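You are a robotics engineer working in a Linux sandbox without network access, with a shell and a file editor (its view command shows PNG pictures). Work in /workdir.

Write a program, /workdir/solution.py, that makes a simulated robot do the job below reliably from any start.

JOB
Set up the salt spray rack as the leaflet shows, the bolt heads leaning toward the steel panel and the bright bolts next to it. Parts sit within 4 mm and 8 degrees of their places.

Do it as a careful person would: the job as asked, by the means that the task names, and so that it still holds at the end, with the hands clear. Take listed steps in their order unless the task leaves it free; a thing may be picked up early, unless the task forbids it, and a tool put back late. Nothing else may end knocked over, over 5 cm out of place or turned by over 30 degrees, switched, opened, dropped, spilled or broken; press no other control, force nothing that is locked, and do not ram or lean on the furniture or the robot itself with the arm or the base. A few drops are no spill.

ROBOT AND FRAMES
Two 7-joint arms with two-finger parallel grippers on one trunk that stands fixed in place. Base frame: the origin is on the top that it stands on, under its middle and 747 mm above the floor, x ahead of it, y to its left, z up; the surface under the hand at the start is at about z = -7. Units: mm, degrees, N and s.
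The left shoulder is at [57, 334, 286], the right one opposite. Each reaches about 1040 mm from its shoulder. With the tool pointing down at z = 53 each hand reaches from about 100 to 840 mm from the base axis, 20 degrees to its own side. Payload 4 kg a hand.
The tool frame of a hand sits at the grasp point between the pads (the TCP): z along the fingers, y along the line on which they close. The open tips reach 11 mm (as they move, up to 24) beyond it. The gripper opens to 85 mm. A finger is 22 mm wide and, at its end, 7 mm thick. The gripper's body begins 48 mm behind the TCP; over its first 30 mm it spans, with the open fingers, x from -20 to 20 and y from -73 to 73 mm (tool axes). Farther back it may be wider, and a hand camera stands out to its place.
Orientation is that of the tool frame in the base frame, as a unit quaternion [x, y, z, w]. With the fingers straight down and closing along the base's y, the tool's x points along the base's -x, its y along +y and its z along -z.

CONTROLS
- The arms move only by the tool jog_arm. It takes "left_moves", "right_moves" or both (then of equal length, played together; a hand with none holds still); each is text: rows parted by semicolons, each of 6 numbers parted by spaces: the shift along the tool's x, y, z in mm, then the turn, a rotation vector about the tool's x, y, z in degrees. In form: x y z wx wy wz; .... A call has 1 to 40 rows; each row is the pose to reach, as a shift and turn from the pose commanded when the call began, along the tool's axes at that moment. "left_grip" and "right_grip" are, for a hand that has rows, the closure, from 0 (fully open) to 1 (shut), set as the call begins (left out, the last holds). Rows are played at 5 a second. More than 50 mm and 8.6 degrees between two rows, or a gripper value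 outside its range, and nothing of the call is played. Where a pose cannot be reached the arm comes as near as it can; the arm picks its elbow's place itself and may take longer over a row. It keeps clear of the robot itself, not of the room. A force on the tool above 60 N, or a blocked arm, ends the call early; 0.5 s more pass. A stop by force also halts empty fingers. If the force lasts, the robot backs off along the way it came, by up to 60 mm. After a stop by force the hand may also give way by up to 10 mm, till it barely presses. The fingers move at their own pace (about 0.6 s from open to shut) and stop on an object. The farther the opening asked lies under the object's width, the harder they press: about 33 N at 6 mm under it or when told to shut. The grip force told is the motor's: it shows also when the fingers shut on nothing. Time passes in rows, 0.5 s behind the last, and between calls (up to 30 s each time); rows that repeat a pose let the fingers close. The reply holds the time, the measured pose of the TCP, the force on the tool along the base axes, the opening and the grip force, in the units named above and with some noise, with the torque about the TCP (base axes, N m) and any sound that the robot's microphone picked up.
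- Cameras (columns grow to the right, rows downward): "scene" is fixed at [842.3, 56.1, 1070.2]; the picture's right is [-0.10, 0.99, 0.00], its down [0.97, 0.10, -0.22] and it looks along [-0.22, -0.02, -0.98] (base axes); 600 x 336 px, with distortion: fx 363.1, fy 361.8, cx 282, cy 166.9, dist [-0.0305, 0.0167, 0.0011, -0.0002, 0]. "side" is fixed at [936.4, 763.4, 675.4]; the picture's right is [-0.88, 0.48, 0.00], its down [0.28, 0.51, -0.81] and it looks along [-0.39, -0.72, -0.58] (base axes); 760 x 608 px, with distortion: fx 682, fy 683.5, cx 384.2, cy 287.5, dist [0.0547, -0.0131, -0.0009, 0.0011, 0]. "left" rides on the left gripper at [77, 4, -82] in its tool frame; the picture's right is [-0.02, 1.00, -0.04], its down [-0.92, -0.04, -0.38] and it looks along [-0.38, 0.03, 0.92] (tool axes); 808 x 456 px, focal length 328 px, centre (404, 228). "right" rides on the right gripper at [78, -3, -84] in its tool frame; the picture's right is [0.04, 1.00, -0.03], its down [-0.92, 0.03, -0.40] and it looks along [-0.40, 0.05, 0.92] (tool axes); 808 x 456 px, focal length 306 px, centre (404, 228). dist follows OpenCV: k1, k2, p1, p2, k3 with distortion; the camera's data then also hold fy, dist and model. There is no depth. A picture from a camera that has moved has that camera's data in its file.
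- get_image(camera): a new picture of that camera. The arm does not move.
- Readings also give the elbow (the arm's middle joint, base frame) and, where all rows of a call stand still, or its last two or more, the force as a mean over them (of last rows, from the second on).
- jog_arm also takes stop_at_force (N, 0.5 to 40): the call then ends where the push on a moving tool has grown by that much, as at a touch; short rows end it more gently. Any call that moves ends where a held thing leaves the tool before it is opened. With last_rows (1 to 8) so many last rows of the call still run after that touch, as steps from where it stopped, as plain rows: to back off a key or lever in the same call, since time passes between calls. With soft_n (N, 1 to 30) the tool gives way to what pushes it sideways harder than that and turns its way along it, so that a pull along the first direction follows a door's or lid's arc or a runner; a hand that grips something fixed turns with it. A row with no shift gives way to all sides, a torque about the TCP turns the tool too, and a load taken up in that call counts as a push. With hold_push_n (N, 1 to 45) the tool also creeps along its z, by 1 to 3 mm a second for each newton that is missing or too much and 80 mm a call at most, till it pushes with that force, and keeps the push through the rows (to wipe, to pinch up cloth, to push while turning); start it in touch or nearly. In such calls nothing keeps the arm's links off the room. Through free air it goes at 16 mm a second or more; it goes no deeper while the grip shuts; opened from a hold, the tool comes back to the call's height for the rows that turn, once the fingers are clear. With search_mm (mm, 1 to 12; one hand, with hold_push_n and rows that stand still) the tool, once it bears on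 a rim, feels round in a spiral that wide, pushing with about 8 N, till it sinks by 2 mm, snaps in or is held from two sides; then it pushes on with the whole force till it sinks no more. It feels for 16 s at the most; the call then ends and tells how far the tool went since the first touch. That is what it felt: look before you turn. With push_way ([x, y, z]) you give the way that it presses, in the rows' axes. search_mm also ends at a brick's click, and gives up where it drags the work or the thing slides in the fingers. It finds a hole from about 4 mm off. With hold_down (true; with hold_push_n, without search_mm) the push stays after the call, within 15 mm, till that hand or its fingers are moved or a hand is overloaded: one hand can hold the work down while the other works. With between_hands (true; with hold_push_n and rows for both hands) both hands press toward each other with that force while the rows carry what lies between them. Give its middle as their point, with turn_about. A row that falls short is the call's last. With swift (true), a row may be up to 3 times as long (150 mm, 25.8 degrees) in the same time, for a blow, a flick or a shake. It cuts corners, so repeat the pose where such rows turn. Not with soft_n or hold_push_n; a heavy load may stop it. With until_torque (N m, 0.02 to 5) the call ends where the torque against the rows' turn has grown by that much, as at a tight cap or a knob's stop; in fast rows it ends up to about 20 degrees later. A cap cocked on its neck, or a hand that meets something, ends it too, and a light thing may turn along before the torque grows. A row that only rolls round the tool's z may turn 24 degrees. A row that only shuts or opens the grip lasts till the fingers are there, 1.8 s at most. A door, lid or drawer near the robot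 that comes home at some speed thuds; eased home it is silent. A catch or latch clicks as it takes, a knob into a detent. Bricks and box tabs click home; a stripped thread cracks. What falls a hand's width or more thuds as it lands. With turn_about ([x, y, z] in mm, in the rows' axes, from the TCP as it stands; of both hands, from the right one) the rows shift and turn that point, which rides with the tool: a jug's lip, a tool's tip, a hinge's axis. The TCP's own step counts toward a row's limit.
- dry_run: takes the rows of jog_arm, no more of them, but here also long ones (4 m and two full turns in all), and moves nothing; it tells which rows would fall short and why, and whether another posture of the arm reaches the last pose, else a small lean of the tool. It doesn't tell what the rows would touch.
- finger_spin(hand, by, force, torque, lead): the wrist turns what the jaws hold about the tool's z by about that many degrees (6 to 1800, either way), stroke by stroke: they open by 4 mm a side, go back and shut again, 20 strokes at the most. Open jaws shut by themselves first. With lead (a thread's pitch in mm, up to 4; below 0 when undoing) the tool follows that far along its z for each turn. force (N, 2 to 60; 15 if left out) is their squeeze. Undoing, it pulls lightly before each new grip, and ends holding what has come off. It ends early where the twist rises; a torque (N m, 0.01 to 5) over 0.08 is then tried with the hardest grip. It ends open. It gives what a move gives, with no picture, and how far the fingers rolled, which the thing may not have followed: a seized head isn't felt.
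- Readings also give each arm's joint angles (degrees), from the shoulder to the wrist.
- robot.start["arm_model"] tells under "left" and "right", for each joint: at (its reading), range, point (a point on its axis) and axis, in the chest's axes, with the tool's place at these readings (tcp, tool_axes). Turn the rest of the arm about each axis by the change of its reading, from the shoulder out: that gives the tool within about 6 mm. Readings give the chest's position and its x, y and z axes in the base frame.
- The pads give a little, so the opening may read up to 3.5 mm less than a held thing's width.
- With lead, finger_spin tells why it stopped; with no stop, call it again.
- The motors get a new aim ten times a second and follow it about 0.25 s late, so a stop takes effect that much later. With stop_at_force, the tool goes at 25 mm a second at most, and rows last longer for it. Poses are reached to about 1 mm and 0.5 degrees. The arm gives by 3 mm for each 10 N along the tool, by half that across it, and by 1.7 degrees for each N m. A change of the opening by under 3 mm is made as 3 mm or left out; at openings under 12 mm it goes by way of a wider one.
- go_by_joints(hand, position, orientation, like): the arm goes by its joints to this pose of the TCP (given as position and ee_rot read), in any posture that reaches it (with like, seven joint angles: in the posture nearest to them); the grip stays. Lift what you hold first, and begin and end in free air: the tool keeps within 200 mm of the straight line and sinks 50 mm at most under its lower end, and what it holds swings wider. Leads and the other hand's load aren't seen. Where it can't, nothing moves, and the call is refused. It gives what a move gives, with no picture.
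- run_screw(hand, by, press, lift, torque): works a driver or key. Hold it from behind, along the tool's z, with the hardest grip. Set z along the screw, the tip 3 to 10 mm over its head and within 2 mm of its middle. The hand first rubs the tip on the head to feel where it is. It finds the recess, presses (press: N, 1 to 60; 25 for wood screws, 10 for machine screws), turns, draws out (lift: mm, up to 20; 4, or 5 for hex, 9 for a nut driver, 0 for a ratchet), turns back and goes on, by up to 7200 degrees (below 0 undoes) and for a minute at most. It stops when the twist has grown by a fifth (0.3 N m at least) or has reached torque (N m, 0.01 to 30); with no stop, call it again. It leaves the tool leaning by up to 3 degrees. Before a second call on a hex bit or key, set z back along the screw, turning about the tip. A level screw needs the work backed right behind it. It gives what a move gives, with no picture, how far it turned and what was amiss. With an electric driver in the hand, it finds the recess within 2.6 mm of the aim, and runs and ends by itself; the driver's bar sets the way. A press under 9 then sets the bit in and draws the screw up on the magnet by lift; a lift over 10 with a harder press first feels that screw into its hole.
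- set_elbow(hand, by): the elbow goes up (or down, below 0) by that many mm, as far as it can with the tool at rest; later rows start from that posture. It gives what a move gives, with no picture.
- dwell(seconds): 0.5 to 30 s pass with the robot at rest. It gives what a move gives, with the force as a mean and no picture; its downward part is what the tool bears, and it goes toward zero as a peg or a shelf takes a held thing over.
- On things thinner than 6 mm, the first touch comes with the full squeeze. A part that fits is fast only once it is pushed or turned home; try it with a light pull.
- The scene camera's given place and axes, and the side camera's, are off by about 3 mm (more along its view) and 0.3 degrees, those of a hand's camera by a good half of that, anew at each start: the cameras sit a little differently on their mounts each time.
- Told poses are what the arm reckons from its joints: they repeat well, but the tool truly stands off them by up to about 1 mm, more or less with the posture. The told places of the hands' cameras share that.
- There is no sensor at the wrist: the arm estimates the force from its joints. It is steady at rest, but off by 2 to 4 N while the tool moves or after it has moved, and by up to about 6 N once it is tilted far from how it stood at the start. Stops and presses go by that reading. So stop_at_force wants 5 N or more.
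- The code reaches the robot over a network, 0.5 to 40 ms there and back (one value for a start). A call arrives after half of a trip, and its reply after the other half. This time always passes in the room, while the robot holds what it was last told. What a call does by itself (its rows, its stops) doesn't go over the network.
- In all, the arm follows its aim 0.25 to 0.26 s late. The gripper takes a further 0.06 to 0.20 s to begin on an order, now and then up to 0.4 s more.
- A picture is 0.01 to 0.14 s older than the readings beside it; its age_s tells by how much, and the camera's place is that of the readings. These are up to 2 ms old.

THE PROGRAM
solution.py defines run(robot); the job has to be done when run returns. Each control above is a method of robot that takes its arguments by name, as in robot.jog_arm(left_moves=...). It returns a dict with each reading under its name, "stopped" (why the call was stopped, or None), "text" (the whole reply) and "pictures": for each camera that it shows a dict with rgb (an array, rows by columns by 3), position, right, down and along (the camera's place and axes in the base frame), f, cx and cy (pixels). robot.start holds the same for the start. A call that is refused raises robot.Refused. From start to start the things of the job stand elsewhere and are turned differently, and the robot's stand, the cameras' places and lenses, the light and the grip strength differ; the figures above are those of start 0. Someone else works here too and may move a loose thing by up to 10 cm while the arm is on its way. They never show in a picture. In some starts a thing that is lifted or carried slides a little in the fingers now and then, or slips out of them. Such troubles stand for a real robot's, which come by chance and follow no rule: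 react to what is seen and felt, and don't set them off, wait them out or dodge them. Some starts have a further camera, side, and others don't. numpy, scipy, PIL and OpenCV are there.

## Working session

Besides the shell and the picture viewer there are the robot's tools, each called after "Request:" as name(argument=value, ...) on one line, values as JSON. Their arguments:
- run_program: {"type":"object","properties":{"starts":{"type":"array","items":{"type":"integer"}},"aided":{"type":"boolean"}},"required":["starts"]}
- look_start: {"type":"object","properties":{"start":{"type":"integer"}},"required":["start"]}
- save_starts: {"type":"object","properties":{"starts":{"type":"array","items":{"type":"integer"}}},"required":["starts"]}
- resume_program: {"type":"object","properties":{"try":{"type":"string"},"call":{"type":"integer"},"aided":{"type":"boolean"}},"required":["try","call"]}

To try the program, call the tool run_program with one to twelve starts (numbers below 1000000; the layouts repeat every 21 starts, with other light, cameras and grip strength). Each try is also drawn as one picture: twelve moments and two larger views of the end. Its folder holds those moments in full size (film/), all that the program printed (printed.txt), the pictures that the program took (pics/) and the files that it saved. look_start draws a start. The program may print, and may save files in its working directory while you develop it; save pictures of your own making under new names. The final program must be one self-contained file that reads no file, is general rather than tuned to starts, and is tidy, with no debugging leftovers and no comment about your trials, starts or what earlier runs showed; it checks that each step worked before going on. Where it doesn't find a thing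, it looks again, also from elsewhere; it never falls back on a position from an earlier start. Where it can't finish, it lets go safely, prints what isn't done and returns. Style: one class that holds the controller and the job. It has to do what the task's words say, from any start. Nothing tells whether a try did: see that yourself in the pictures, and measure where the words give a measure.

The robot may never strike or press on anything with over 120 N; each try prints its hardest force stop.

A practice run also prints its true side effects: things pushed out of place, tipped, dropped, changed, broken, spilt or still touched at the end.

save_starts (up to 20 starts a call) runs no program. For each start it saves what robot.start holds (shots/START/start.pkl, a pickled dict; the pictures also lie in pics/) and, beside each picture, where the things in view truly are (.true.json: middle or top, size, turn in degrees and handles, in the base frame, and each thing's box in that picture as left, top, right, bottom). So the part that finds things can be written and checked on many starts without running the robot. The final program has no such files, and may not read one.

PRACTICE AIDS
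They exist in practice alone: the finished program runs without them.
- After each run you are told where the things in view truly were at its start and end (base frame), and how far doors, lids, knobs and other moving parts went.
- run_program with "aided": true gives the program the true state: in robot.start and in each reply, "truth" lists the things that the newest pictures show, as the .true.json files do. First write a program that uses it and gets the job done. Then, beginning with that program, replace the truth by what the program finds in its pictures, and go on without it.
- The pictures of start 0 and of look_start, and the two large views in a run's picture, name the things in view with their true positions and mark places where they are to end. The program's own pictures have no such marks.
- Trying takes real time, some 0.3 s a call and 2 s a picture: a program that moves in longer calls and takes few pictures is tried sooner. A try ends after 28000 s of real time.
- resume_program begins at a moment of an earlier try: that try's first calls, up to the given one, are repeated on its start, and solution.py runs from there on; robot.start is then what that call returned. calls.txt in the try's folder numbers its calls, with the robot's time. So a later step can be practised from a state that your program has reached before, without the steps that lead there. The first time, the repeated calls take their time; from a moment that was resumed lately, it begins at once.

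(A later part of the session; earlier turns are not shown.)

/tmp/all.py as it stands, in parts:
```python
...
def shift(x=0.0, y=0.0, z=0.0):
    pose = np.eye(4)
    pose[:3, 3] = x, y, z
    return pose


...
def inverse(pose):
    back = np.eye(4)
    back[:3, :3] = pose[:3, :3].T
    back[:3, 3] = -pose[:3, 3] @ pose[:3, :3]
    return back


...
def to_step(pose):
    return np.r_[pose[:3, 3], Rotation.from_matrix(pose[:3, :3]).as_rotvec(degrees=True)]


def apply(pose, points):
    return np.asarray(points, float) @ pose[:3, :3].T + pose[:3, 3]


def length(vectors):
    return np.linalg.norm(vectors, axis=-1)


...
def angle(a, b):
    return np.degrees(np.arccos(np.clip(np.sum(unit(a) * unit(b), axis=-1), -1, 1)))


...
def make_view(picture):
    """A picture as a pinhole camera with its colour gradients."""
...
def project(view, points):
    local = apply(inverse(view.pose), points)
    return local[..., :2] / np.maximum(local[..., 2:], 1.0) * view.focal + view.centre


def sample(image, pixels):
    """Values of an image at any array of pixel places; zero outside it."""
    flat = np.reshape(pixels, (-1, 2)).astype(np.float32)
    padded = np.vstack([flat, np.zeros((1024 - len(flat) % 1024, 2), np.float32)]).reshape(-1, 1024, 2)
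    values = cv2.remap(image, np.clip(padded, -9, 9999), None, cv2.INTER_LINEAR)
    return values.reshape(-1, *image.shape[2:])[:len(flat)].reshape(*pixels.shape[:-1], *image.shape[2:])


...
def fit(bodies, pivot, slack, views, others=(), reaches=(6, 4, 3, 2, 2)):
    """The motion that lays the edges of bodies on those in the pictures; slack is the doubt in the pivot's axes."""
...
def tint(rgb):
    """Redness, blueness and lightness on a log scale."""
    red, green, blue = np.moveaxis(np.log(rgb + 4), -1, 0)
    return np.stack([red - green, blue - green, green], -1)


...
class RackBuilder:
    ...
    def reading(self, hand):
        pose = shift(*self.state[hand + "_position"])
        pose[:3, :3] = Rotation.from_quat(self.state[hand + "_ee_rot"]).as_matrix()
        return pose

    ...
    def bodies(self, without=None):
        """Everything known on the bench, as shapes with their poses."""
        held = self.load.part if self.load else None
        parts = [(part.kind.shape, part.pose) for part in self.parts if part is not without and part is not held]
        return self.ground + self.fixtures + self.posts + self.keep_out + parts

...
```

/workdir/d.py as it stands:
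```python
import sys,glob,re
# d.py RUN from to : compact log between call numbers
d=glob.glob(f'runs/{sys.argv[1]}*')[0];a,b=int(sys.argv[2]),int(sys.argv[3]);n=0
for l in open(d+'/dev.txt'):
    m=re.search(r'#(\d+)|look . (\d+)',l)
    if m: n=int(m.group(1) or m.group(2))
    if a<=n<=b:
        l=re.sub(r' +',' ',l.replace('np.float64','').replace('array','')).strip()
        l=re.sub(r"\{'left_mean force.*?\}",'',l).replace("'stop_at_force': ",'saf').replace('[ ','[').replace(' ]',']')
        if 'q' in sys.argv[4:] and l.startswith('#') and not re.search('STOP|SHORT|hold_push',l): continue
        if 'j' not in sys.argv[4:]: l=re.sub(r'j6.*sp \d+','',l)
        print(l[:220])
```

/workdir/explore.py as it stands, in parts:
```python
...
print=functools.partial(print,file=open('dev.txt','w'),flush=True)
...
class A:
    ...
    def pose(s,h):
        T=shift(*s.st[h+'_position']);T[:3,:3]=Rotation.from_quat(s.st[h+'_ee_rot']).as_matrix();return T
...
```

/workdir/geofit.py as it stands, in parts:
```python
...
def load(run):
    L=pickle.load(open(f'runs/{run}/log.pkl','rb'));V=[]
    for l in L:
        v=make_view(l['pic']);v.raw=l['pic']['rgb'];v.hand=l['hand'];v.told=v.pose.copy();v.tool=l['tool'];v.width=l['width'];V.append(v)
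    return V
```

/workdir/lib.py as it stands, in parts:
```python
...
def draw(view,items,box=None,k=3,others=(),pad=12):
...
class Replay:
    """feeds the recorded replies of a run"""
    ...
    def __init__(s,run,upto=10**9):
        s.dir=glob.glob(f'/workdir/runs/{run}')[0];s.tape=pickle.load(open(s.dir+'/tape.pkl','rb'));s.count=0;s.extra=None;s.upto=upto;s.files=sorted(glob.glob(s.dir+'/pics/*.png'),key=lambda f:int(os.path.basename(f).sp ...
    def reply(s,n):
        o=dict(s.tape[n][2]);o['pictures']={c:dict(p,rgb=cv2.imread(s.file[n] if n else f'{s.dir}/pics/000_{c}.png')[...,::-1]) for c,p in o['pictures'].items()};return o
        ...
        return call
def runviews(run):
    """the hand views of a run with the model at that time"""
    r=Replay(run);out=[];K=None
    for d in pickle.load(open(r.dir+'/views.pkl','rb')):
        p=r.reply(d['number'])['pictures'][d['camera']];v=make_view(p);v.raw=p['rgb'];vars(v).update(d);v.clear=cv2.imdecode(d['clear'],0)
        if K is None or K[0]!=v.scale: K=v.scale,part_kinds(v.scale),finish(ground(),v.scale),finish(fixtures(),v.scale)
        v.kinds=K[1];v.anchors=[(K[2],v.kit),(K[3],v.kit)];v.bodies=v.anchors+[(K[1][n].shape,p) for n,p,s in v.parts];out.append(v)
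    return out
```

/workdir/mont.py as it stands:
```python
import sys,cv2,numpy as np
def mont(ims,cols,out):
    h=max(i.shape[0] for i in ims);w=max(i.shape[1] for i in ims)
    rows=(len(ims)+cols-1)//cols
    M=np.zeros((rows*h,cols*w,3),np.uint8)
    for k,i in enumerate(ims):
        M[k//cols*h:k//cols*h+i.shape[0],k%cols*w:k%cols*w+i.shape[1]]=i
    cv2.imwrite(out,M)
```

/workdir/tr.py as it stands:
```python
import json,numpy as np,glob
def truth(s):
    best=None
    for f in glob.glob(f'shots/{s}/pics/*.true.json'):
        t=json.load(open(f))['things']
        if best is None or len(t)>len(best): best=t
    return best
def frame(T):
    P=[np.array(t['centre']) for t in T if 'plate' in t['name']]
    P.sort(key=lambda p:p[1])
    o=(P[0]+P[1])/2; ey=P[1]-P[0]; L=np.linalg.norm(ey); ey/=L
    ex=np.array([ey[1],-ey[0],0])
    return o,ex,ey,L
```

View /workdir/v/a.png

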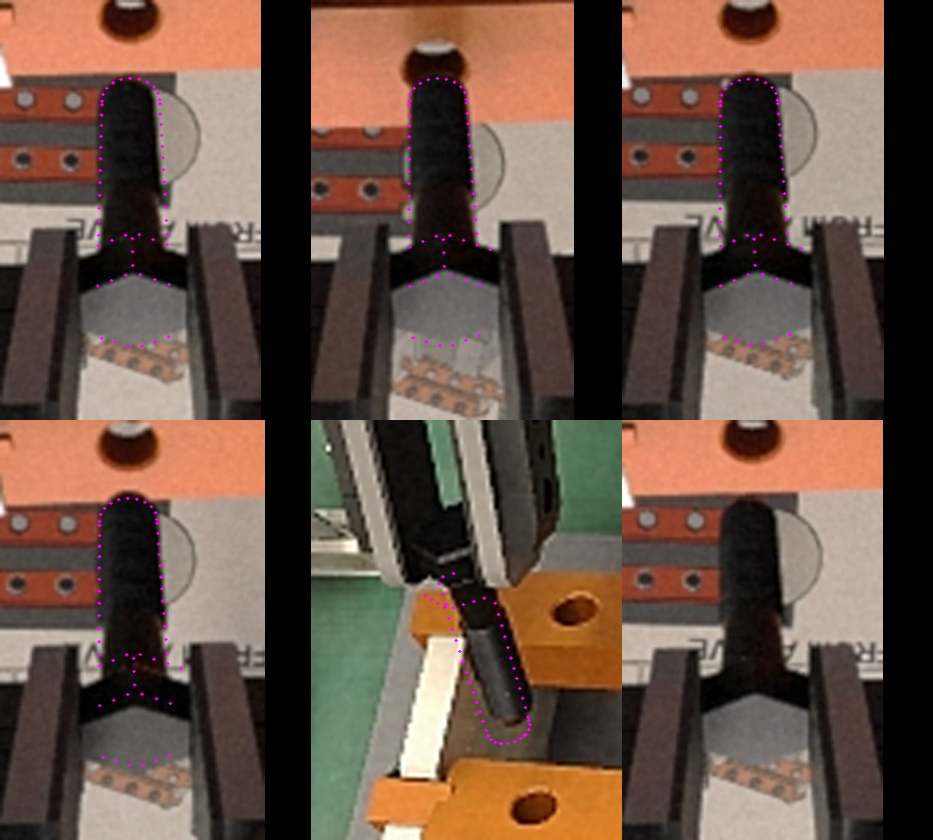

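```bash
cd /workdir && free -m | head -2; python3 - <<'E'
s=open('lib.py').read()
s=s.replace("def runviews(run):","def runviews(run,only=None):").replace("""        p=r.reply(d['number'])""","""        if only is not None and not (only(d) if callable(only) else d['number'] in only): continue
        p=r.reply(d['number'])""")
open('lib.py','w').write(s)
E
python3 d.py 010_start31 215 450 q | grep -E "^look|^==" | sed -E 's/look //; s/\(.*//' | tr '\n' '|' | cut -c1-5000; echo; python3 d.py 010_start31 255 284 | cut -c1-170
```

```text
               total        used        free      shared  buff/cache   available
Mem:            3987         267        3809          13          67        3719
r 215 [0.1 0. -0.3] [400] [457]|r 218 [0.2 0.1 -0.1] [637] [722]|== bright bolt -1 218 |l 222 [-0.8 -0.2 0.2] [495] [540]|l 224 [-0.4 -0.3 0.1] [443] [484]|l 231 [-0.3 0.1 -0.7] [669] [764]|l 233 [-0.3 0.3 -0.6] [601] [668]|l 236 [-0.3 0.2 -0.7] [455] [540]|l 239 [-0.3 0.1 -0.7] [621] [715]|== panel 0 239 |r 243 [-0.3 -0.1 0.3] [452] [530]|r 245 [-0.2 0.2 0.3] [437] [505]|r 253 [-1.1 -2.7 1.] [148] [212]|l 254 [-0.6 4. 0.5] [713] [832]|r 256 [0.1 -2.9 -0.7] [148] [187]|l 257 [-0.6 3.9 0.5] [678] [797]|r 262 [0.3 -2.6 -0.5] [153] [188]|l 263 [-0.5 3.9 0.5] [715] [835]|r 265 [-0.3 -3.3 -0.3] [135] [171]|l 266 [-0.5 3.9 0.4] [673] [798]|r 269 [0.4 -2.9 -0.7] [119] [154]|l 270 [-0.5 3.9 0.5] [662] [786]|r 273 [0. -2.9 -0.4] [270] [325]|r 277 [-3.2 -0.9 1.] [71] [82]|l 283 [2. 1.7 -0.5] [630] [755]|== tube 1 283 |r 289 [-0.3 0.8 0.4] [521] [562]|r 291 [-0.5 0.9 0.3] [479] [559]|r 299 [-0.1 1.2 0.1] [226] [372]|r 301 [-0.3 1.7 0.5] [206] [345]|r 306 [-0.2 1.6 0.3] [215] [373]|r 308 [-0.2 1.7 0.4] [194] [346]|r 312 [-0.3 1.7 0.4] [175] [323]|r 316 [-0.5 1.9 0.8] [235] [365]|l 317 [-0.7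 4.8 1.6] [634] [734]|r 319 [-0.3 1.8 0.6] [228] [367]|l 320 [-0.7 4.8 1.6] [628] [724]|r 324 [-0.4 0.2 -1.2] [194] [324]|l 325 [0.9 0.6 -0.3] [366] [702]|r 328 [-0.5 0.5 -1.5] [214] [367]|== tube -1 328 |r 331 [-0.5 -1.3 0.8] [33] [66]|l 336 [0.3 5.2 1.4] [437] [481]|l 338 [-4.1 3.1 0.2] [162] [208]|l 342 [-0. 0.7 0.6] [53] [83]|l 346 [1.1 1. -0.3] [572] [720]|== tube -1 346 |r 352 [-0.5 -1.2 0.4] [27] [50]|r 354 [2.2 -0.3 2.5] [64] [82]|r 362 [-1.2 0.5 0.3] [761] [1007]|r 364 [-1. 0.6 0.8] [597] [715]|r 368 [-1. 0.4 0.1] [672] [835]|r 370 [-1.1 0.2 1.] [1123] [1431]|r 375 [-0.7 -1. 0.3] [559] [614]|r 378 [-0.8 -0.7 1.] [685] [848]|== tube -1 378 |r 380 [-1.1 0.4 0.3] [442] [592]|r 382 [-1. 0.2 0.1] [435] [539]|r 391 [1.2 -3. 1.1] [495] [644]|r 393 [1.1 -2.9 0.9] [468] [639]|r 396 [0.8 -2.6 0.8] [452] [622]|r 399 [0.3 -1.8 1.3] [552] [763]|== funnel 1 399 |l 403 [0.1 0. 0.5] [138] [345]|l 405 [0.9 -0.5 0.6] [102] [295]|l 412 [0.6 -0.7 -1.9] [208] [352]|l 414 [0.4 -1. -2.] [189] [313]|l 417 [0.6 -0.7 -1.5] [159] [276]|l 420 [-0.3 -0.3 -0.8] [163] [290]|== funnel -1 420 |l 422 [-0.9 -0.2 -0.8] [297] [344]|l 424 [0. -0.4 -1.] [179] [219]|l 431 [-0.5 0.2 1.1] [281] [433]|l 433 [-1.1 0.7 1.1] [277] [411]|l 436 [-0.5 0.2 0.8] [236] [367]|l 439 [-0.2 0.2 -0.6] [363] [536]|l 441 [-0.1 3.3 -0.8] [504] [712]|l 443 [0.4 0.6 0.1] [442] [750]|

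#255 r n3 d [-0.9 -3.5 15.5] miss [0. -0. -0.1 -0.1 -0.1 -0.1] F [-0.4, -1.1, -1.0] w 1.2  {saf20}
look r 256 [0.1 -2.9 -0.7] [148] [187]
look l 257 [-0.6 3.9 0.5] [678] [797]
grip [0.55 -0.07 -1.08 0.16 0.81 0.26] 0.839 [27 61]
#258 r n2 d [1. -0.1 1.2] miss [0.1 -0.4 -0.4 0.1 0.1 -0.2] F [1.1, -0.8, -0.2] w 1.2 
#259 r n10 d [1.4 0.1 17.9] miss [-0.4 0.7 -9.5 0.1 -0.2 -0.2] F [-0.4, -1.7, -0.1] w 1.2  {saf8.0} STOP stopped in row 8 (right hand): the force on the tool changed by a
down 9.504 entry 12.848 short 0.0
#260 r n4 d [-1.1 -0. -13.3] miss [-0.1 -1.1 -0.2 -0. 0.2 0.] F [-0.8, 1.1, 0.0] w 1.2 
#261 r n2 d [-1.5 -0.1 -14.8] miss [-0.2 -0.5 0.1 -0.2 0.1 -0.1] F [0.2, 0.2, -1.6] w 1.2  {saf20}
look r 262 [0.3 -2.6 -0.5] [153] [188]
look l 263 [-0.5 3.9 0.5] [715] [835]
grip [0.02 -0. -0.11 -0.07 -0.9 0.03] 0.785 [27 61]
#264 r n3 d [1.3 0.3 18.3] miss [-0.5 -0.2 0.3 -0.1 -0.2 0.3] F [-1.2, -1.9, -1.1] w 1.2  {saf20}
look r 265 [-0.3 -3.3 -0.3] [135] [171]
look l 266 [-0.5 3.9 0.4] [673] [798]
grip [0.05 -0.08 -0.44 -0.02 -0.14 0.09] 0.848 [27 60]
#267 r n2 d [-0.6 -0.7 2.7] miss [0.1 0.5 -0.4 0. 0.3 -0.] F [-1.6, 0.2, -0.7] w 1.2 
#268 r n10 d [1.1 -0.1 17.9] miss [0.1 0. -0.2 -0.1 0.3 -0.] F [0.9, -0.5, 1.9] w 1.2  {saf8.0}
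down 0.21 entry 12.848 short 0.0
look r 269 [0.4 -2.9 -0.7] [119] [154]
look l 270 [-0.5 3.9 0.5] [662] [786]
grip [0.12 0.05 -0.12 -0.58 -0.07 0.03] 0.774 [23 34]
placed -0.054 0.482
#271 r n3 d [0. 0. -0.] miss [-0. 0. -0.2 -0.1 0.3 -0.] F [-0.6, -1.9, 1.3] w 12.8  
#272 r n6 d [0. 0. -60.] miss [-0.3 -0.7 0.3 -0.1 0.2 -0.] F [1.3, -2.5, -2.0] w 12.8 
look r 273 [0. -2.9 -0.4] [270] [325]
follow panel [-0.5 -0.41 -0.01 0.44 -0.66 -0.7] 0.756 [34] [40] 1
SEATED ('panel', 0) [-0.94 -0.48 0.17] 0.7 273
#274 l n13 d [-103.8 260.9 -235.9] miss [0.5 0.2 0.1 -0.2 -0.1 -0.] F [0.8, 0.5, 0.3] w 84.7  
#275 r n20 d [246. -133.4 -13.] miss [0.2 0.1 0. 0.1 0.1 0.] F [1.3, 1.2, 0.4] w 84.7 
#276 r n2 d [4.6 11. 14.5] miss [0.2 0. 0.1 0. 0.1 0.1] F [0.2, 2.7, 0.3] w 84.7 
look r 277 [-3.2 -0.9 1.] [71] [82]
#278 r n20 d [-60.7 356.3 -458.] miss [-1.2 0.1 0.3 0.2 0.2 -0.] F [1.2, 0.2, -0.4] w 84.7 
#279 r n16 d [-367.7 19.2 -102.4] miss [0.3 -0.9 0.3 0.1 0.2 0.2] F [-0.4, 1.4, 0.3] w 84.7  
#280 l n20 d [1.8 80.1 66.7] miss [0. 0.1 0.2 0.1 -0.1 -0.4] F [1.0, 0.8, 0.3] w 84.7 
#281 l n20 d [-68.2 -62.4 55.9] miss [-0.4 -0. 0.4 -0. -0.1 0.] F [0.2, 1.3, -0.2] w 84.7 
#282 l n11 d [62.2 48.8 81.7] miss [-0.3 -0.6 -0.4 0.1 -0.1 0.2] F [0.7, 1.3, -0.4] w 84.7 
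look l 283 [2. 1.7 -0.5] [630] [755]
follow tube [4.13 -0.01 -0.39 0. -0.02 0.08] 0.74 [101 98] [149 115] 1 settled
mouth [np.float32(0.09757447), np.float32(-0.026499271)]
== tube 1 283 ('right', 'costs', ([0., 0., 0.]), 'short', 0, 'lean', [0, 0])
#284 l n20 d [-48. -124.7 -87.4] miss [-0.8 0.7 -0.2 -0. 0.1 0.2] F [0.4, 0.0, 0.1] w 84.7 
```

```bash
cd /workdir && python3 d.py 010_start31 239 254 j | cut -c1-190; cat > t16.py <<'E'
from lib import *
ims=[]
for v in runviews('010_start31',(245,254,299,443)):
    ims.append(draw(v,v.anchors,0,1,others=v.bodies[2:]))
mont(ims,2,'v/a.png')
r=Replay('010_start31')
for n in range(246,253): print(n, r.tape[n][2]['text'][-260:].replace('\n',' | ')[:0], [k for k in r.tape[n][2] if k not in r.start])
E
python3 t16.py
```

```text
look l 239 [-0.3 0.1 -0.7] [621] [715]
follow bright bolt [-0.22 -0.51 -0.62 0.01 2.35 2.46] 0.667 [30] [40] 1
SEATED ('bright bolt', -1) [-0.16 -1. -0.69] 2.5 239
== panel 0 239 ('right', 'costs', ([0. , 0.15, 0.92]), 'short', 0, 'lean', [23, 20])
#240 l n19 d [-140. -497.4 -111.1] miss [0.7 0.7 -0.8 0.3 -0.1 -0.] F [1.3, 0.2, 0.5] w 29.3 j6 80/78 j7 93/109 sw 21 sp 513 
#241 r n20 d [501.7 160.7 109.3] miss [0.9 -0. 0.6 0.1 -0. -0.1] F [-1.2, -0.4, 0.8] w 13.3 j6 57/58 j7 62/56 sw -5 sp 606
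#242 r n11 d [320.3 -127.4 26.8] miss [0.5 -0.9 0. 0.1 0.2 0.1] F [-0.4, -0.8, 0.7] w 13.3 j6 70/72 j7 33/28 sw -11 sp 705 
look r 243 [-0.3 -0.1 0.3] [452] [530]
follow panel [-0.35 -0.6 0.21 0.15 1.36 0.7] 0.636 [42] [61] 1
#244 r n4 d [-1.4 -48.8 39.9] miss [-0.3 -0.8 -0.3 0.1 0.2 -0.1] F [-1.1, -0.6, 1.2] w 13.3 j6 60/62 j7 31/24 sw -10 sp 678
look r 245 [-0.2 0.2 0.3] [437] [505]
follow panel [0.3 0.69 0. 0.92 -0.62 -0.31] 0.676 [38 33] [61 39] 1
#246 r n1 d [-0. -0.1 5.2] miss [-0.1 -0. 0. 0. -0.1 0.] F [-0.4, 0.1, 1.1] w 13.3 j6 58/60 j7 30/23 sw -11 sp 675
#247 r n6 d [0. 0. 25.] miss [-0.1 -0.8 0.1 0. -0.1 0.] F [-0.6, -2.0, -1.0] w 13.3 j6 56/59 j7 30/23 sw -11 sp 677 {saf10.0}
#248 r n3 d [-0. -0. 0.] miss [-0.3 0.6 -0.2 0.3 -0.1 0.1] F [1.4, -0.8, 0.1] w 1.7 j6 56/59 j7 30/23 sw -10 sp 678 
gripped 1.428 1.7
#249 r n6 d [-0. -0. -28.] miss [0.1 -0.5 -0.7 -0. -0.1 -0.] F [1.7, -2.2, -1.3] w 1.2 j6 58/61 j7 30/23 sw -10 sp 675
#250 r n13 d [-191.8 -7.3 -38.5] miss [-0.2 -0. 0.8 -0.2 0.2 -0.2] F [0.5, 0.1, -0.7] w 1.2 j6 39/41 j7 38/25 sw -9 sp 529
#251 l n13 d [298.3 -135.4 158.8] miss [0.1 -0.4 1.1 -0.1 -0.1 -0.] F [0.0, -0.4, -1.1] w 84.7 j6 85/96 j7 79/108 sw 54 sp 627 
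#252 r n2 d [0. 0. -0.1] miss [-0.3 -0. 0.8 -0.2 0.2 -0.2] F [0.5, 0.2, -0.6] w 1.2 j6 39/41 j7 38/25 sw -9 sp 529 {saf20}
look r 253 [-1.1 -2.7 1.] [148] [212]
look l 254 [-0.6 4. 0.5] [713] [832]
grip [1.3 0.6 3.23 -0.16 3.61 -0.11] 0.84 [27 62] SLID
246  ["right joints allow a turn about the tool's z of"]
247  ["right joints allow a turn about the tool's z of"]
248  ['left_mean force', 'right_mean force', "right joints allow a turn about the tool's z of"]
249  ["right joints allow a turn about the tool's z of"]
250  ["right joints allow a turn about the tool's z of"]
251  ['left_mean force', 'right_mean force', "left joints allow a turn about the tool's z of"]
252  ["right joints allow a turn about the tool's z of"]
```

View /workdir/v/a.png

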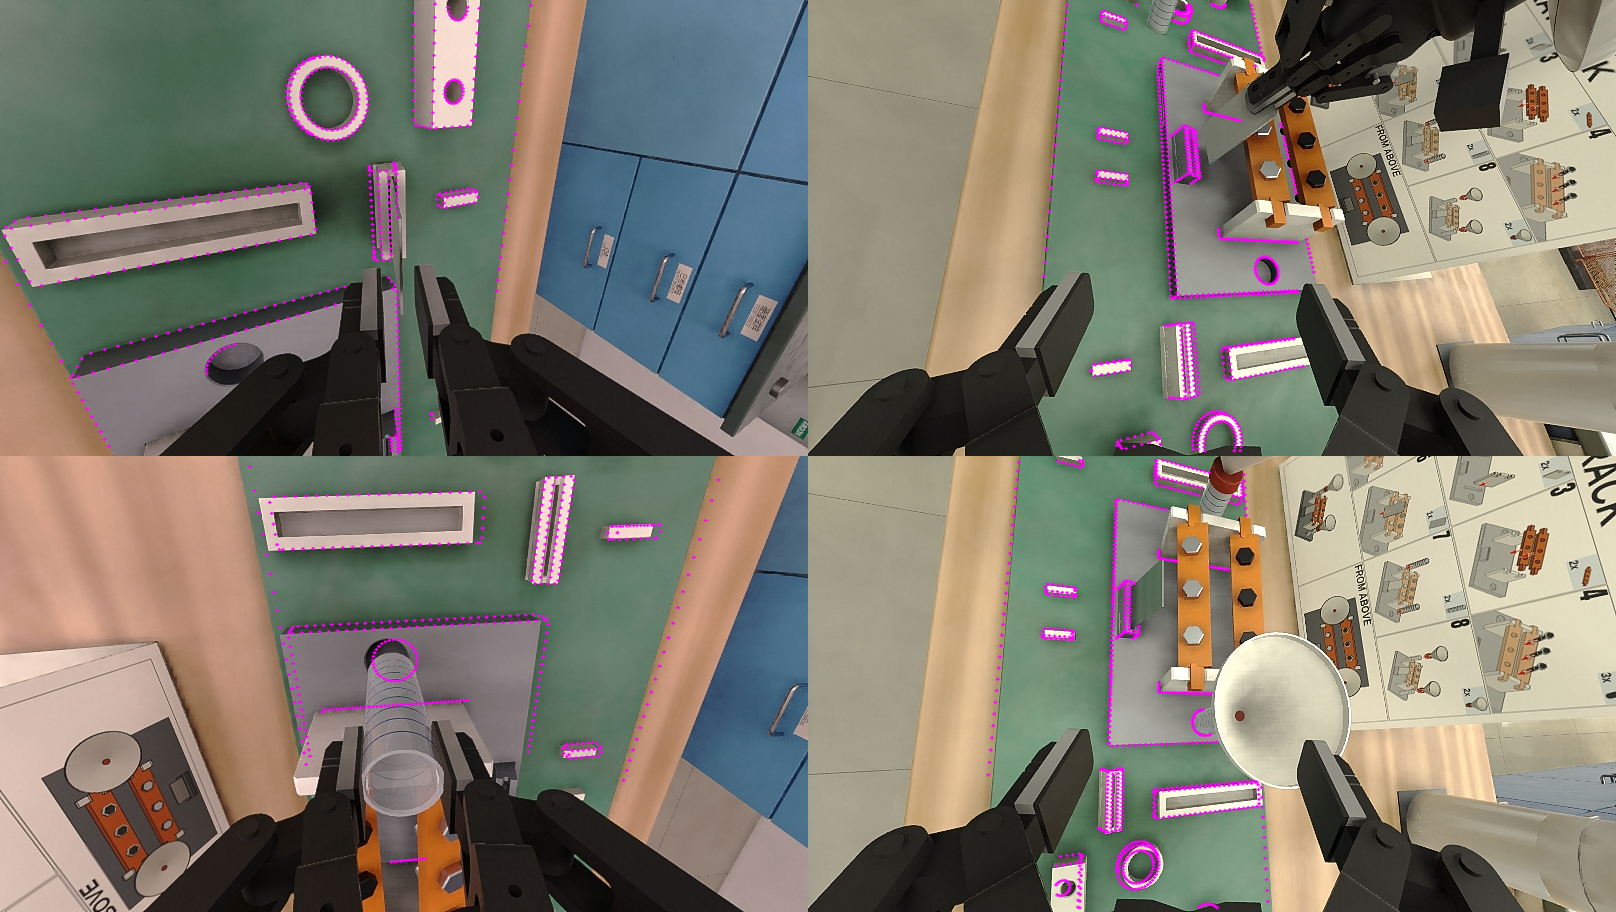

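```bash
cd /workdir && cat > t16.py <<'E'
from lib import *
ims=[]
for v in runviews('010_start31',(239,243,245,253,254,273,283,289,299,312,317,324,325,328,362,391,403,412,431,443)):
    best=None;t=time.time()
    for dx,dy in product((0,-6,6,-12,12),repeat=2):
        m=v.kit@shift(dx,dy)
        f=fit([(s,m) for s,_ in v.anchors],m,(10,10,.5,.05,.05,2),[Record(**{**vars(v),'pose':make_view(Replay('010_start31').reply(v.number)['pictures'][v.camera]).pose}) if 0 else v],v.bodies[2:],(7,5,3,2,2))
        if best is None or f.match>best.match: best=f
        if best.match>.8: break
    raw=Replay('010_start31').tape[v.number][2];told=shift(*raw[v.camera+'_position'])
    d=told[:3,3]-v.carrier[:3,3]
    print(v.number,v.camera,to_step(inverse(v.kit)@shift(*d)@best.pose),round(best.match,2),round(time.time()-t,1))
E
python3 t16.py; ls runs/010_start31/film; sed -n '245,254p' runs/010_start31/calls.txt | cut -c1-100; python3 - <<'E'
import pickle
t=pickle.load(open('/workdir/runs/010_start31/tape.pkl','rb'))
for n in (248,249,250): print(t[n][1], t[n][2]['text'][:600])
E
```

```text
00_0s.png
01_37s.png
02_76s.png
03_121s.png
04_180s.png
05_234s.png
06_276s.png
07_383s.png
08_545s.png
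09_687s.png
10_737s.png
11_814s.png
245 392.3 s get_image
246 393.1 s jog_arm
247 394.8 s jog_arm
248 396.2 s jog_arm
249 397.9 s jog_arm
250 401.3 s jog_arm
251 405.1 s jog_arm
252 406.1 s jog_arm
253 406.1 s get_image
254 406.2 s get_image
{'right_grip': 1.0, 'right_moves': '-0.000 -0.000 0.000 0.000 0.000 0.000; -0.000 -0.000 0.000 0.000 0.000 0.000; -0.000 -0.000 0.000 0.000 0.000 0.000'} t: 396.2
left_position: [380.1, 519.3, 331.4]
left_ee_rot: [0.766, -0.643, 0.0, -0.002]
left_ft_force: [1.3, 0.1, 0.5]
left_mean force: [1.27, 0.1, 0.45]
left_torque: [0.05, 0.22, 0.04]
left_grip_width: 29.3
left_grip_force: 0.0
left_joint angles: [-78.8, 17.8, -63.8, 91.3, 16.2, 80.8, 93.4]
left_elbow: [75.1, 453.0, 687.9]
right_position: [496.8, 268.0, 86.1]
right_ee_rot: [0.675, 0.714, 0.145, 0.119]
right_ft_force: [1.4, -0.8, 0.1]
right_mean force: [0.73, -1.02, -0.37]
right_torque: [0.06, -0.02, 0.25]
right_grip_width: 1.7
right_grip_force: 19.9
right_joint angles: [66.2, 62.3, 15.1, 48.5
{'right_moves': '-0.001 -0.005 -5.600 0.000 0.000 0.000; -0.002 -0.009 -11.200 0.000 0.000 -0.000; -0.003 -0.014 -16.800 0.000 0.000 -0.000; -0.004 -0.018 -22.400 0.000 0.000 -0.000; -0.005 -0.023 -28.000 0.000 0.000 -0.000; -0.005 -0.023 -28.000 0.000 0.000 -0.000'} t: 397.9
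left_position: [380.1, 519.3, 331.4]
left_ee_rot: [0.766, -0.643, 0.0, -0.002]
left_ft_force: [1.3, 0.1, 0.4]
left_torque: [0.05, 0.22, 0.03]
left_grip_width: 29.3
left_grip_force: 0.1
left_joint angles: [-78.8, 17.8, -63.8, 91.3, 16.2, 80.8, 93.4]
left_elbow: [75.1, 453.0, 687.9]
right_position: [485.3, 266.9, 112.3]
right_ee_rot: [0.674, 0.714, 0.146, 0.121]
right_ft_force: [1.7, -2.2, -1.3]
right_torque: [0.16, 0.27, 0.14]
right_grip_width: 1.2
right_grip_force: 20.5
right_joint angles: [67.3, 59.6, 15.2, 49.5, 5.1, 58.7, 30.2]
right_elbow: [206.1, 3.1, 497.1]
right joints allow a 
{'right_moves': '0.583 8.362 -20.880 0.000 0.000 0.000; 1.166 16.724 -41.761 -0.000 -0.000 0.000; 1.749 25.086 -62.641 -0.000 -0.000 0.000; 2.332 33.449 -83.521 -0.000 -0.000 0.000; -37.904 34.036 -84.409 0.371 -0.358 0.060; -77.380 32.506 -86.124 0.742 -0.717 0.120; -115.984 28.910 -88.642 1.111 -1.077 0.181; -153.608 23.304 -91.938 1.480 -1.438 0.241; -190.150 15.749 -95.984 1.848 -1.800 0.301; -190.686 8.070 -76.810 1.848 -1.800 0.301; -191.221 0.391 -57.636 1.848 -1.800 0.301; -191.756 -7.288 -38.462 1.848 -1.800 0.301; -191.756 -7.288 -38.462 1.848 -1.800 0.301'} t: 401.3
left_position: [380.1, 519.3, 331.4]
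left_ee_rot: [0.766, -0.643, 0.0, -0.002]
left_ft_force: [1.2, 0.1, 0.4]
left_torque: [0.05, 0.22, 0.03]
left_grip_width: 29.3
left_grip_force: 0.0
left_joint angles: [-78.8, 17.8, -63.8, 91.3, 16.2, 80.8, 93.4]
left_elbow: [75.1, 452.0, 687.9]
right_position: [477.2, 73.2, 139.2]
right_ee_rot: [0.678, 0.714, 0.127, 0.12]
right_ft_force: [0.5, 0.1, -0.7]
right_torque: [-0.31, -0.02, 0.18]
right_grip_width: 1.2
right_grip_force: 19.7
right_joint angles: [62.3, 37.7, 17.0, 90.6, 6.7, 39.2, 38.3]
right_elbow: [185.1, -102.9, 618.0]
right joints allow Traceback (most recent call last):
  File "/workdir/t16.py", line 10, in <module>
    raw=Replay('010_start31').tape[v.number][2];told=shift(*raw[v.camera+'_position'])
                                                            ~~~^^^^^^^^^^^^^^^^^^^^^^
KeyError: 'left_position'
```

```bash
cd /workdir && cat > t16.py <<'E'
from lib import *
R=Replay('010_start31')
for v in runviews('010_start31',(239,243,245,253,254,273,283,289,299,312,317,324,325,328,362,391,403,412,431,443)):
    best=None;t=time.time()
    for dx,dy in sorted(product((0,-6,6,-12,12),repeat=2),key=length):
        m=v.kit@shift(dx,dy)
        f=fit([(s,m) for s,_ in v.anchors],m,(10,10,.5,.05,.05,2),[v],v.bodies[2:],(7,5,3,2,2))
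        if best is None or f.match>best.match: best=f
        if best.match>.8: break
    n=v.number
    while v.camera+'_position' not in R.tape[n][2]: n-=1
    d=R.tape[n][2][v.camera+'_position']-v.carrier[:3,3]
    print(v.number,v.camera,to_step(inverse(v.kit)@shift(*d)@best.pose),round(best.match,2),round(time.time()-t,1))
print(to_step(v.kit))
for n in (249,250,251): print({k:R.tape[n][2][k] for k in ('left_position','left_elbow','right_elbow')})
E
python3 t16.py
```

```text
239 left [ 0.02 -0.22  0.65  0.01  0.   -0.01] 0.86 0.0
243 right [ 0.74  0.13 -0.   -0.01 -0.01  0.01] 0.84 0.0
245 right [ 0.44 -0.05  0.01 -0.01  0.01  0.  ] 0.85 0.0
253 right [-2.04 -0.29 -1.08 -0.01 -0.03  0.26] 0.72 0.3
254 left [-3.84  0.48  0.65 -0.02  0.    0.07] 0.84 0.0
273 right [-2.89 -0.19 -0.13 -0.01 -0.01  0.19] 0.84 0.0
283 left [-2.22 -0.05 -0.4   0.06 -0.    0.27] 0.84 0.0
289 right [-1.87 -0.6  -0.24 -0.01 -0.02  0.14] 0.94 0.0
299 right [-2.77 -0.3  -0.1   0.01  0.03  0.23] 0.82 0.1
312 right [-2.79 -0.16 -0.23  0.01  0.02  0.26] 0.84 0.0
317 left [-4.7  -0.05  0.68 -0.01 -0.05  0.1 ] 0.86 0.0
324 right [-2.77 -0.24 -0.04 -0.03  0.07  0.33] 0.64 0.3
325 left [-2.47 -0.51  0.88 -0.03 -0.02  0.53] 0.7 0.4
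328 right [-2.93 -0.54  0.48 -0.02  0.05  0.37] 0.72 0.4
362 right [-1.32  0.07 -0.14 -0.03 -0.04  0.07] 0.78 0.6
391 right [-1.67 -0.37  0.82  0.04  0.02  0.28] 0.73 0.5
403 left [-3.03  0.32  0.19  0.    0.    0.51] 0.88 0.0
412 left [-2.91 -0.28  1.56 -0.02  0.04  0.53] 0.42 0.4
431 left [-0.12  0.64 -0.83  0.01  0.    0.27] 0.55 0.4
443 left [-1.83 -0.64  0.74  0.03  0.    0.69] 0.69 0.5
[428.6   71.58   5.99   0.03   0.03   2.7 ]
{'left_position': [380.1, 519.3, 331.4], 'left_elbow': [75.1, 453.0, 687.9], 'right_elbow': [206.1, 3.1, 497.1]}
{'left_position': [380.1, 519.3, 331.4], 'left_elbow': [75.1, 452.0, 687.9], 'right_elbow': [185.1, -102.9, 618.0]}
{'left_position': [565.5, 248.7, 171.3], 'left_elbow': [373.1, 569.0, 432.9], 'right_elbow': [185.1, -102.9, 618.0]}
```

```bash
cd /workdir && for r in 010_start21 010_start31 010_start39; do python3 d.py $r 100 240 q | grep -B1 -E "LOST|SEATED \('b[lr]" | grep -v "^--" | cut -c1-110 | head -12; done; cat > t16.py <<'E'
from lib import *
ims=[]
for run,ns in (('010_start21',(142,)),('010_start31',(119,146)),('010_start39',(122,))):
  for v in runviews(run,ns):
    k=v.kinds['black bolt'];p=[p for n,p,s in v.parts if n=='black bolt' and not s and p[2,3]-v.kit[2,3]>25][0]
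    ims.append(draw(v,[(k.shape,p)],None,400,v.bodies[:2]+[b for b in v.bodies[2:] if b[1] is not p],pad=20))
    P=project(v,apply(p,k.shape.corners));ims.append(draw(v,[],np.r_[P.min(0)-20,P.max(0)+20].astype(int),400))
mont(ims,4,'v/a.png')
E
python3 t16.py
```

```text
follow black bolt [1.49 -0.11 -0.05 0.23 -0.07 0.36] 0.75 [42] [51] 0.108
LOST black bolt [-31. 45. 67.] None 142
cand black bolt [-30. 45. 66.] tilt 19 0.667 148 0.2 0.667
SEATED ('black bolt', 1) [0.13 -0.98 -0.74] 1.1 148
follow black bolt [1.53 0.08 -0.07 -0.22 0.12 -0.28] 0.768 [43] [51] 0.549
SEATED ('black bolt', 0) [0.17 -1.51 0.46] 0.2 168
follow black bolt [1.49 -0.22 -0.03 0.01 0.09 0.11] 0.797 [47] [54] 0.726
SEATED ('black bolt', -1) [-0.17 -1.45 0.48] 0.1 187
follow bright bolt [0.07 -0.03 -0.61 0.13 0.91 -0.3] 0.75 [33] [39] 1
SEATED ('bright bolt', 1) [-0.12 -0.67 -0.55] 0.9 208
follow bright bolt [0.77 0.05 -0.48 0.01 0.36 -0.02] 0.691 [38] [50] 1
SEATED ('bright bolt', 0) [0.07 -1.04 -0.19] 0.4 227
follow black bolt [1.15 0.05 -0.09 0.24 0.19 0.81] 0.759 [44] [53] 0.0
LOST black bolt [-33. 45. 68.] None 119
cand black bolt [-31. 46. 67.] tilt 20 0.653 162 0.2 0.653
SEATED ('black bolt', 1) [-0.04 -1.4 -0.71] 0.5 125
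follow black bolt [0.69 0.51 -0.08 0.34 -0.03 2.52] 0.759 [41] [49] 0.257
LOST black bolt [-33. -0. 68.] None 146
cand black bolt [-32. -0. 67.] tilt 19 0.715 167 0.2 0.715
SEATED ('black bolt', 0) [0.39 -0.41 -0.69] 1.4 152
follow black bolt [1.1 0.65 0.07 0. -0.03 -0.86] 0.737 [42] [52] 0.222
LOST black bolt [-33. -46. 68.] None 172
cand black bolt [-32. -46. 69.] tilt 22 0.74 214 0.2 0.74
SEATED ('black bolt', -1) [0.07 -1.13 0.35] 1.6 178
follow black bolt [1.6 -0.08 -0.12 -0.4 0.16 -1.28] 0.8 [44] [50] 0.0
LOST black bolt [-34. 48. 71.] None 122
cand black bolt [-32. 48. 70.] tilt 19 0.665 165 0.2 0.665
SEATED ('black bolt', 1) [-0.31 -1.47 -0.9] 1.7 129
follow black bolt [1.89 0.18 -0.07 0.63 -0.07 0.26] 0.763 [45] [54] 0.0
LOST black bolt [-34. -0. 71.] None 150
cand black bolt [-32. -1. 70.] tilt 19 0.722 171 0.2 0.722
SEATED ('black bolt', 0) [-0.35 -1.59 -0.66] 1.5 156
== black bolt -1 179 None
LOST black bolt [256. 307. -1.] None 179
== black bolt -1 185 None
LOST black bolt [247. 308. -1.] None 185
```

View /workdir/v/a.png

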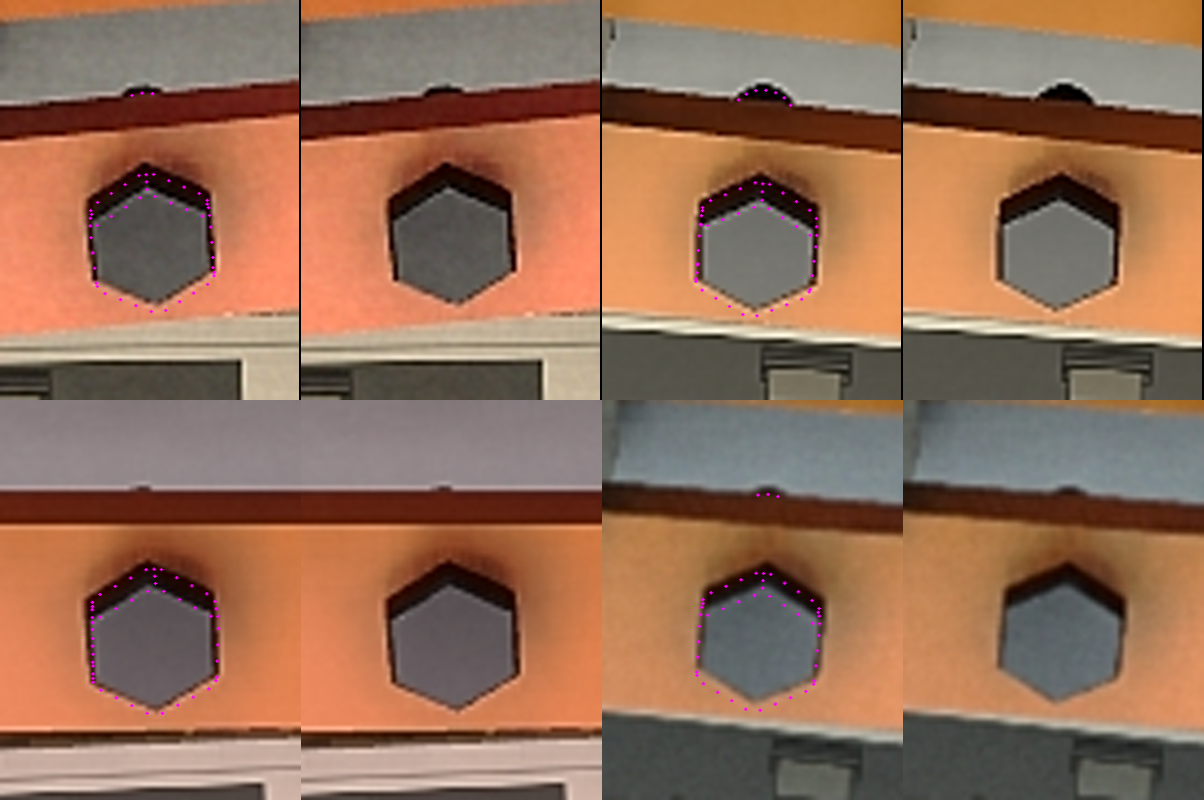

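```bash
cd /workdir && cat > t16.py <<'E'
from lib import *
ims=[]
V={v.number:v for v in runviews('010_start31',(277,283,289,342,346,352,375,378,380))}
for a,b,c in ((277,283,289),(342,346,352),(375,378,380)):
  k=V[c].kinds['tube']
  for n in (a,b):
    v=V[n]
    ps=[p for nn,p,s in V[c].parts if nn=='tube' and abs(p[2,2])<.7]
    p=min(ps,key=lambda p:length(apply(p,k.middle)-v.pose[:3,3]))
    P=project(v,apply(p,k.shape.corners));ims.append(draw(v,[],np.r_[np.maximum(P.min(0)-12,0),P.max(0)+12].astype(int),500))
    print(n,'angle to top axis',angle(v.pose[:3,3]-apply(p,k.middle),p[:3,2]))
mont(ims,3,'v/a.png')
E
python3 t16.py
```

```text
277 angle to top axis 44.01826118788387
283 angle to top axis 137.47992944060127
342 angle to top axis 47.605538074293236
346 angle to top axis 136.29453999796903
375 angle to top axis 134.33832991506023
378 angle to top axis 38.980617533129866
```

View /workdir/v/a.png

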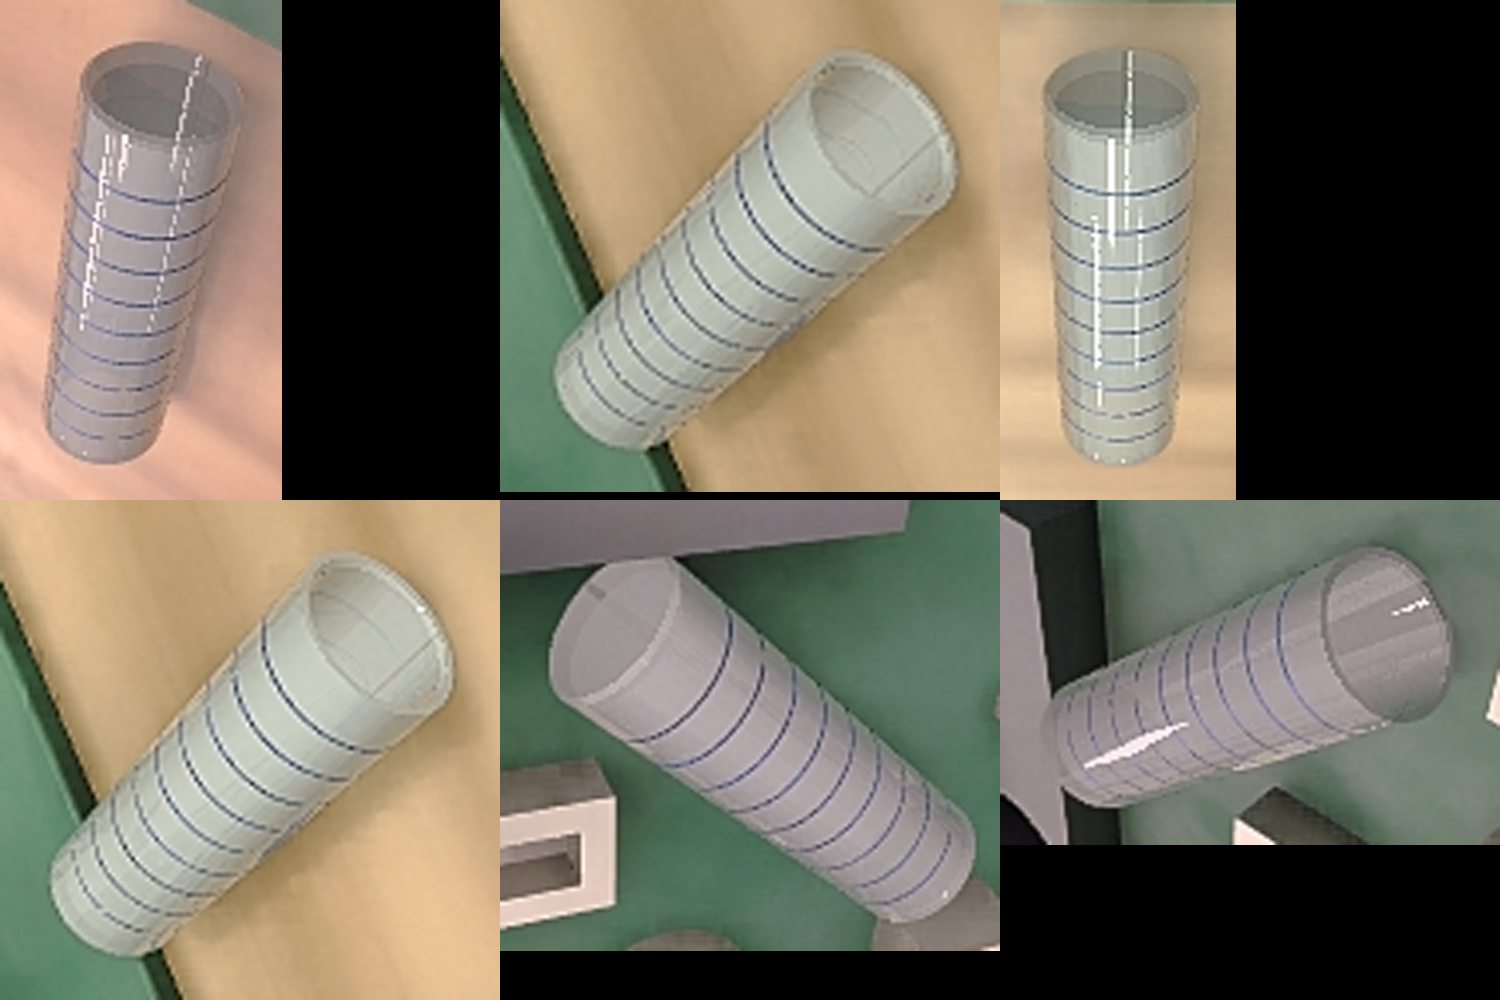

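```bash
cd /workdir && cat > t17.py <<'E'
from lib import *
from scipy.signal import find_peaks
def marks(v,p,s):
    e=apply(inverse(p),v.pose[:3,3]);a0=np.arctan2(e[1],e[0])
    z=np.arange(0,100,.1);A=a0+np.radians(np.linspace(-50,50,21))
    P=np.stack([15*np.cos(A)[None]+0*z[:,None],15*np.sin(A)[None]+0*z[:,None],z[:,None]+0*A[None]],-1)*s
    t=tint(sample(v.rgb,project(v,apply(p,P))));b=np.median(t[...,1]-t[...,0],axis=1)
    return z[find_peaks(b,prominence=.02,distance=40)[0]]
V={v.number:v for v in runviews('010_start31',(277,283,289,291,342,346,352,375,378,380,382))}
for a,b,c in ((277,283,289),(342,346,352),(375,378,380),(380,382,382)):
  k=V[c].kinds['tube']
  for n in (a,b):
    v=V[n]
    ps=[p for nn,p,s in V[c].parts if nn=='tube' and abs(p[2,2])<.7]
    p=min(ps,key=lambda p:length(apply(p,k.middle)-v.pose[:3,3]))
    p=fit([(k.shape,p)],shift(*apply(p,k.middle)),(3,3,.2,.2,.2,3),[v],v.anchors,(9,7,5,3,2,2)).pose
    print(n,marks(v,p,v.scale))
for run,ns in (('010_start31',(289,291)),('010_start21',(286,288))):
  for v in runviews(run,ns):
    p=min([p for nn,p,s in v.parts if nn=='tube'],key=lambda p:length(p[:3,3]-v.pose[:3,3]))
    print('upright',v.number,marks(v,p,v.scale))
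E
python3 t17.py
```

```text
277 [ 9.4 20.5 29.8 38.8 48.2 58.  66.8 76.7 85.6]
283 [11.  20.7 29.8 39.5 48.9 58.2 67.3 77.3 87. ]
342 [10.9 19.9 29.4 38.8 48.5 58.  66.8 76.7 86.2]
346 [10.7 20.3 29.7 39.2 48.6 57.9 67.3 77.3 86.6]
375 [12.9 22.7 32.6 42.6 52.4 62.3 72.6 82.8 93.1]
378 [15.1 24.2 33.6 43.  51.  60.6 69.6 79.1 88.1]
380 [32.  50.3 59.8 69.2 78.8 88.2]
382 [12.  21.5 31.2 40.6 49.8 59.6 69.1 78.4 88.4]
upright 289 [88.8]
upright 291 [11.6 40.8 50.2 60.5 69.2 87.3]
upright 286 [41.1 87.1]
upright 288 [41.  50.1 60.5 68.5 79.4 88.6]
```

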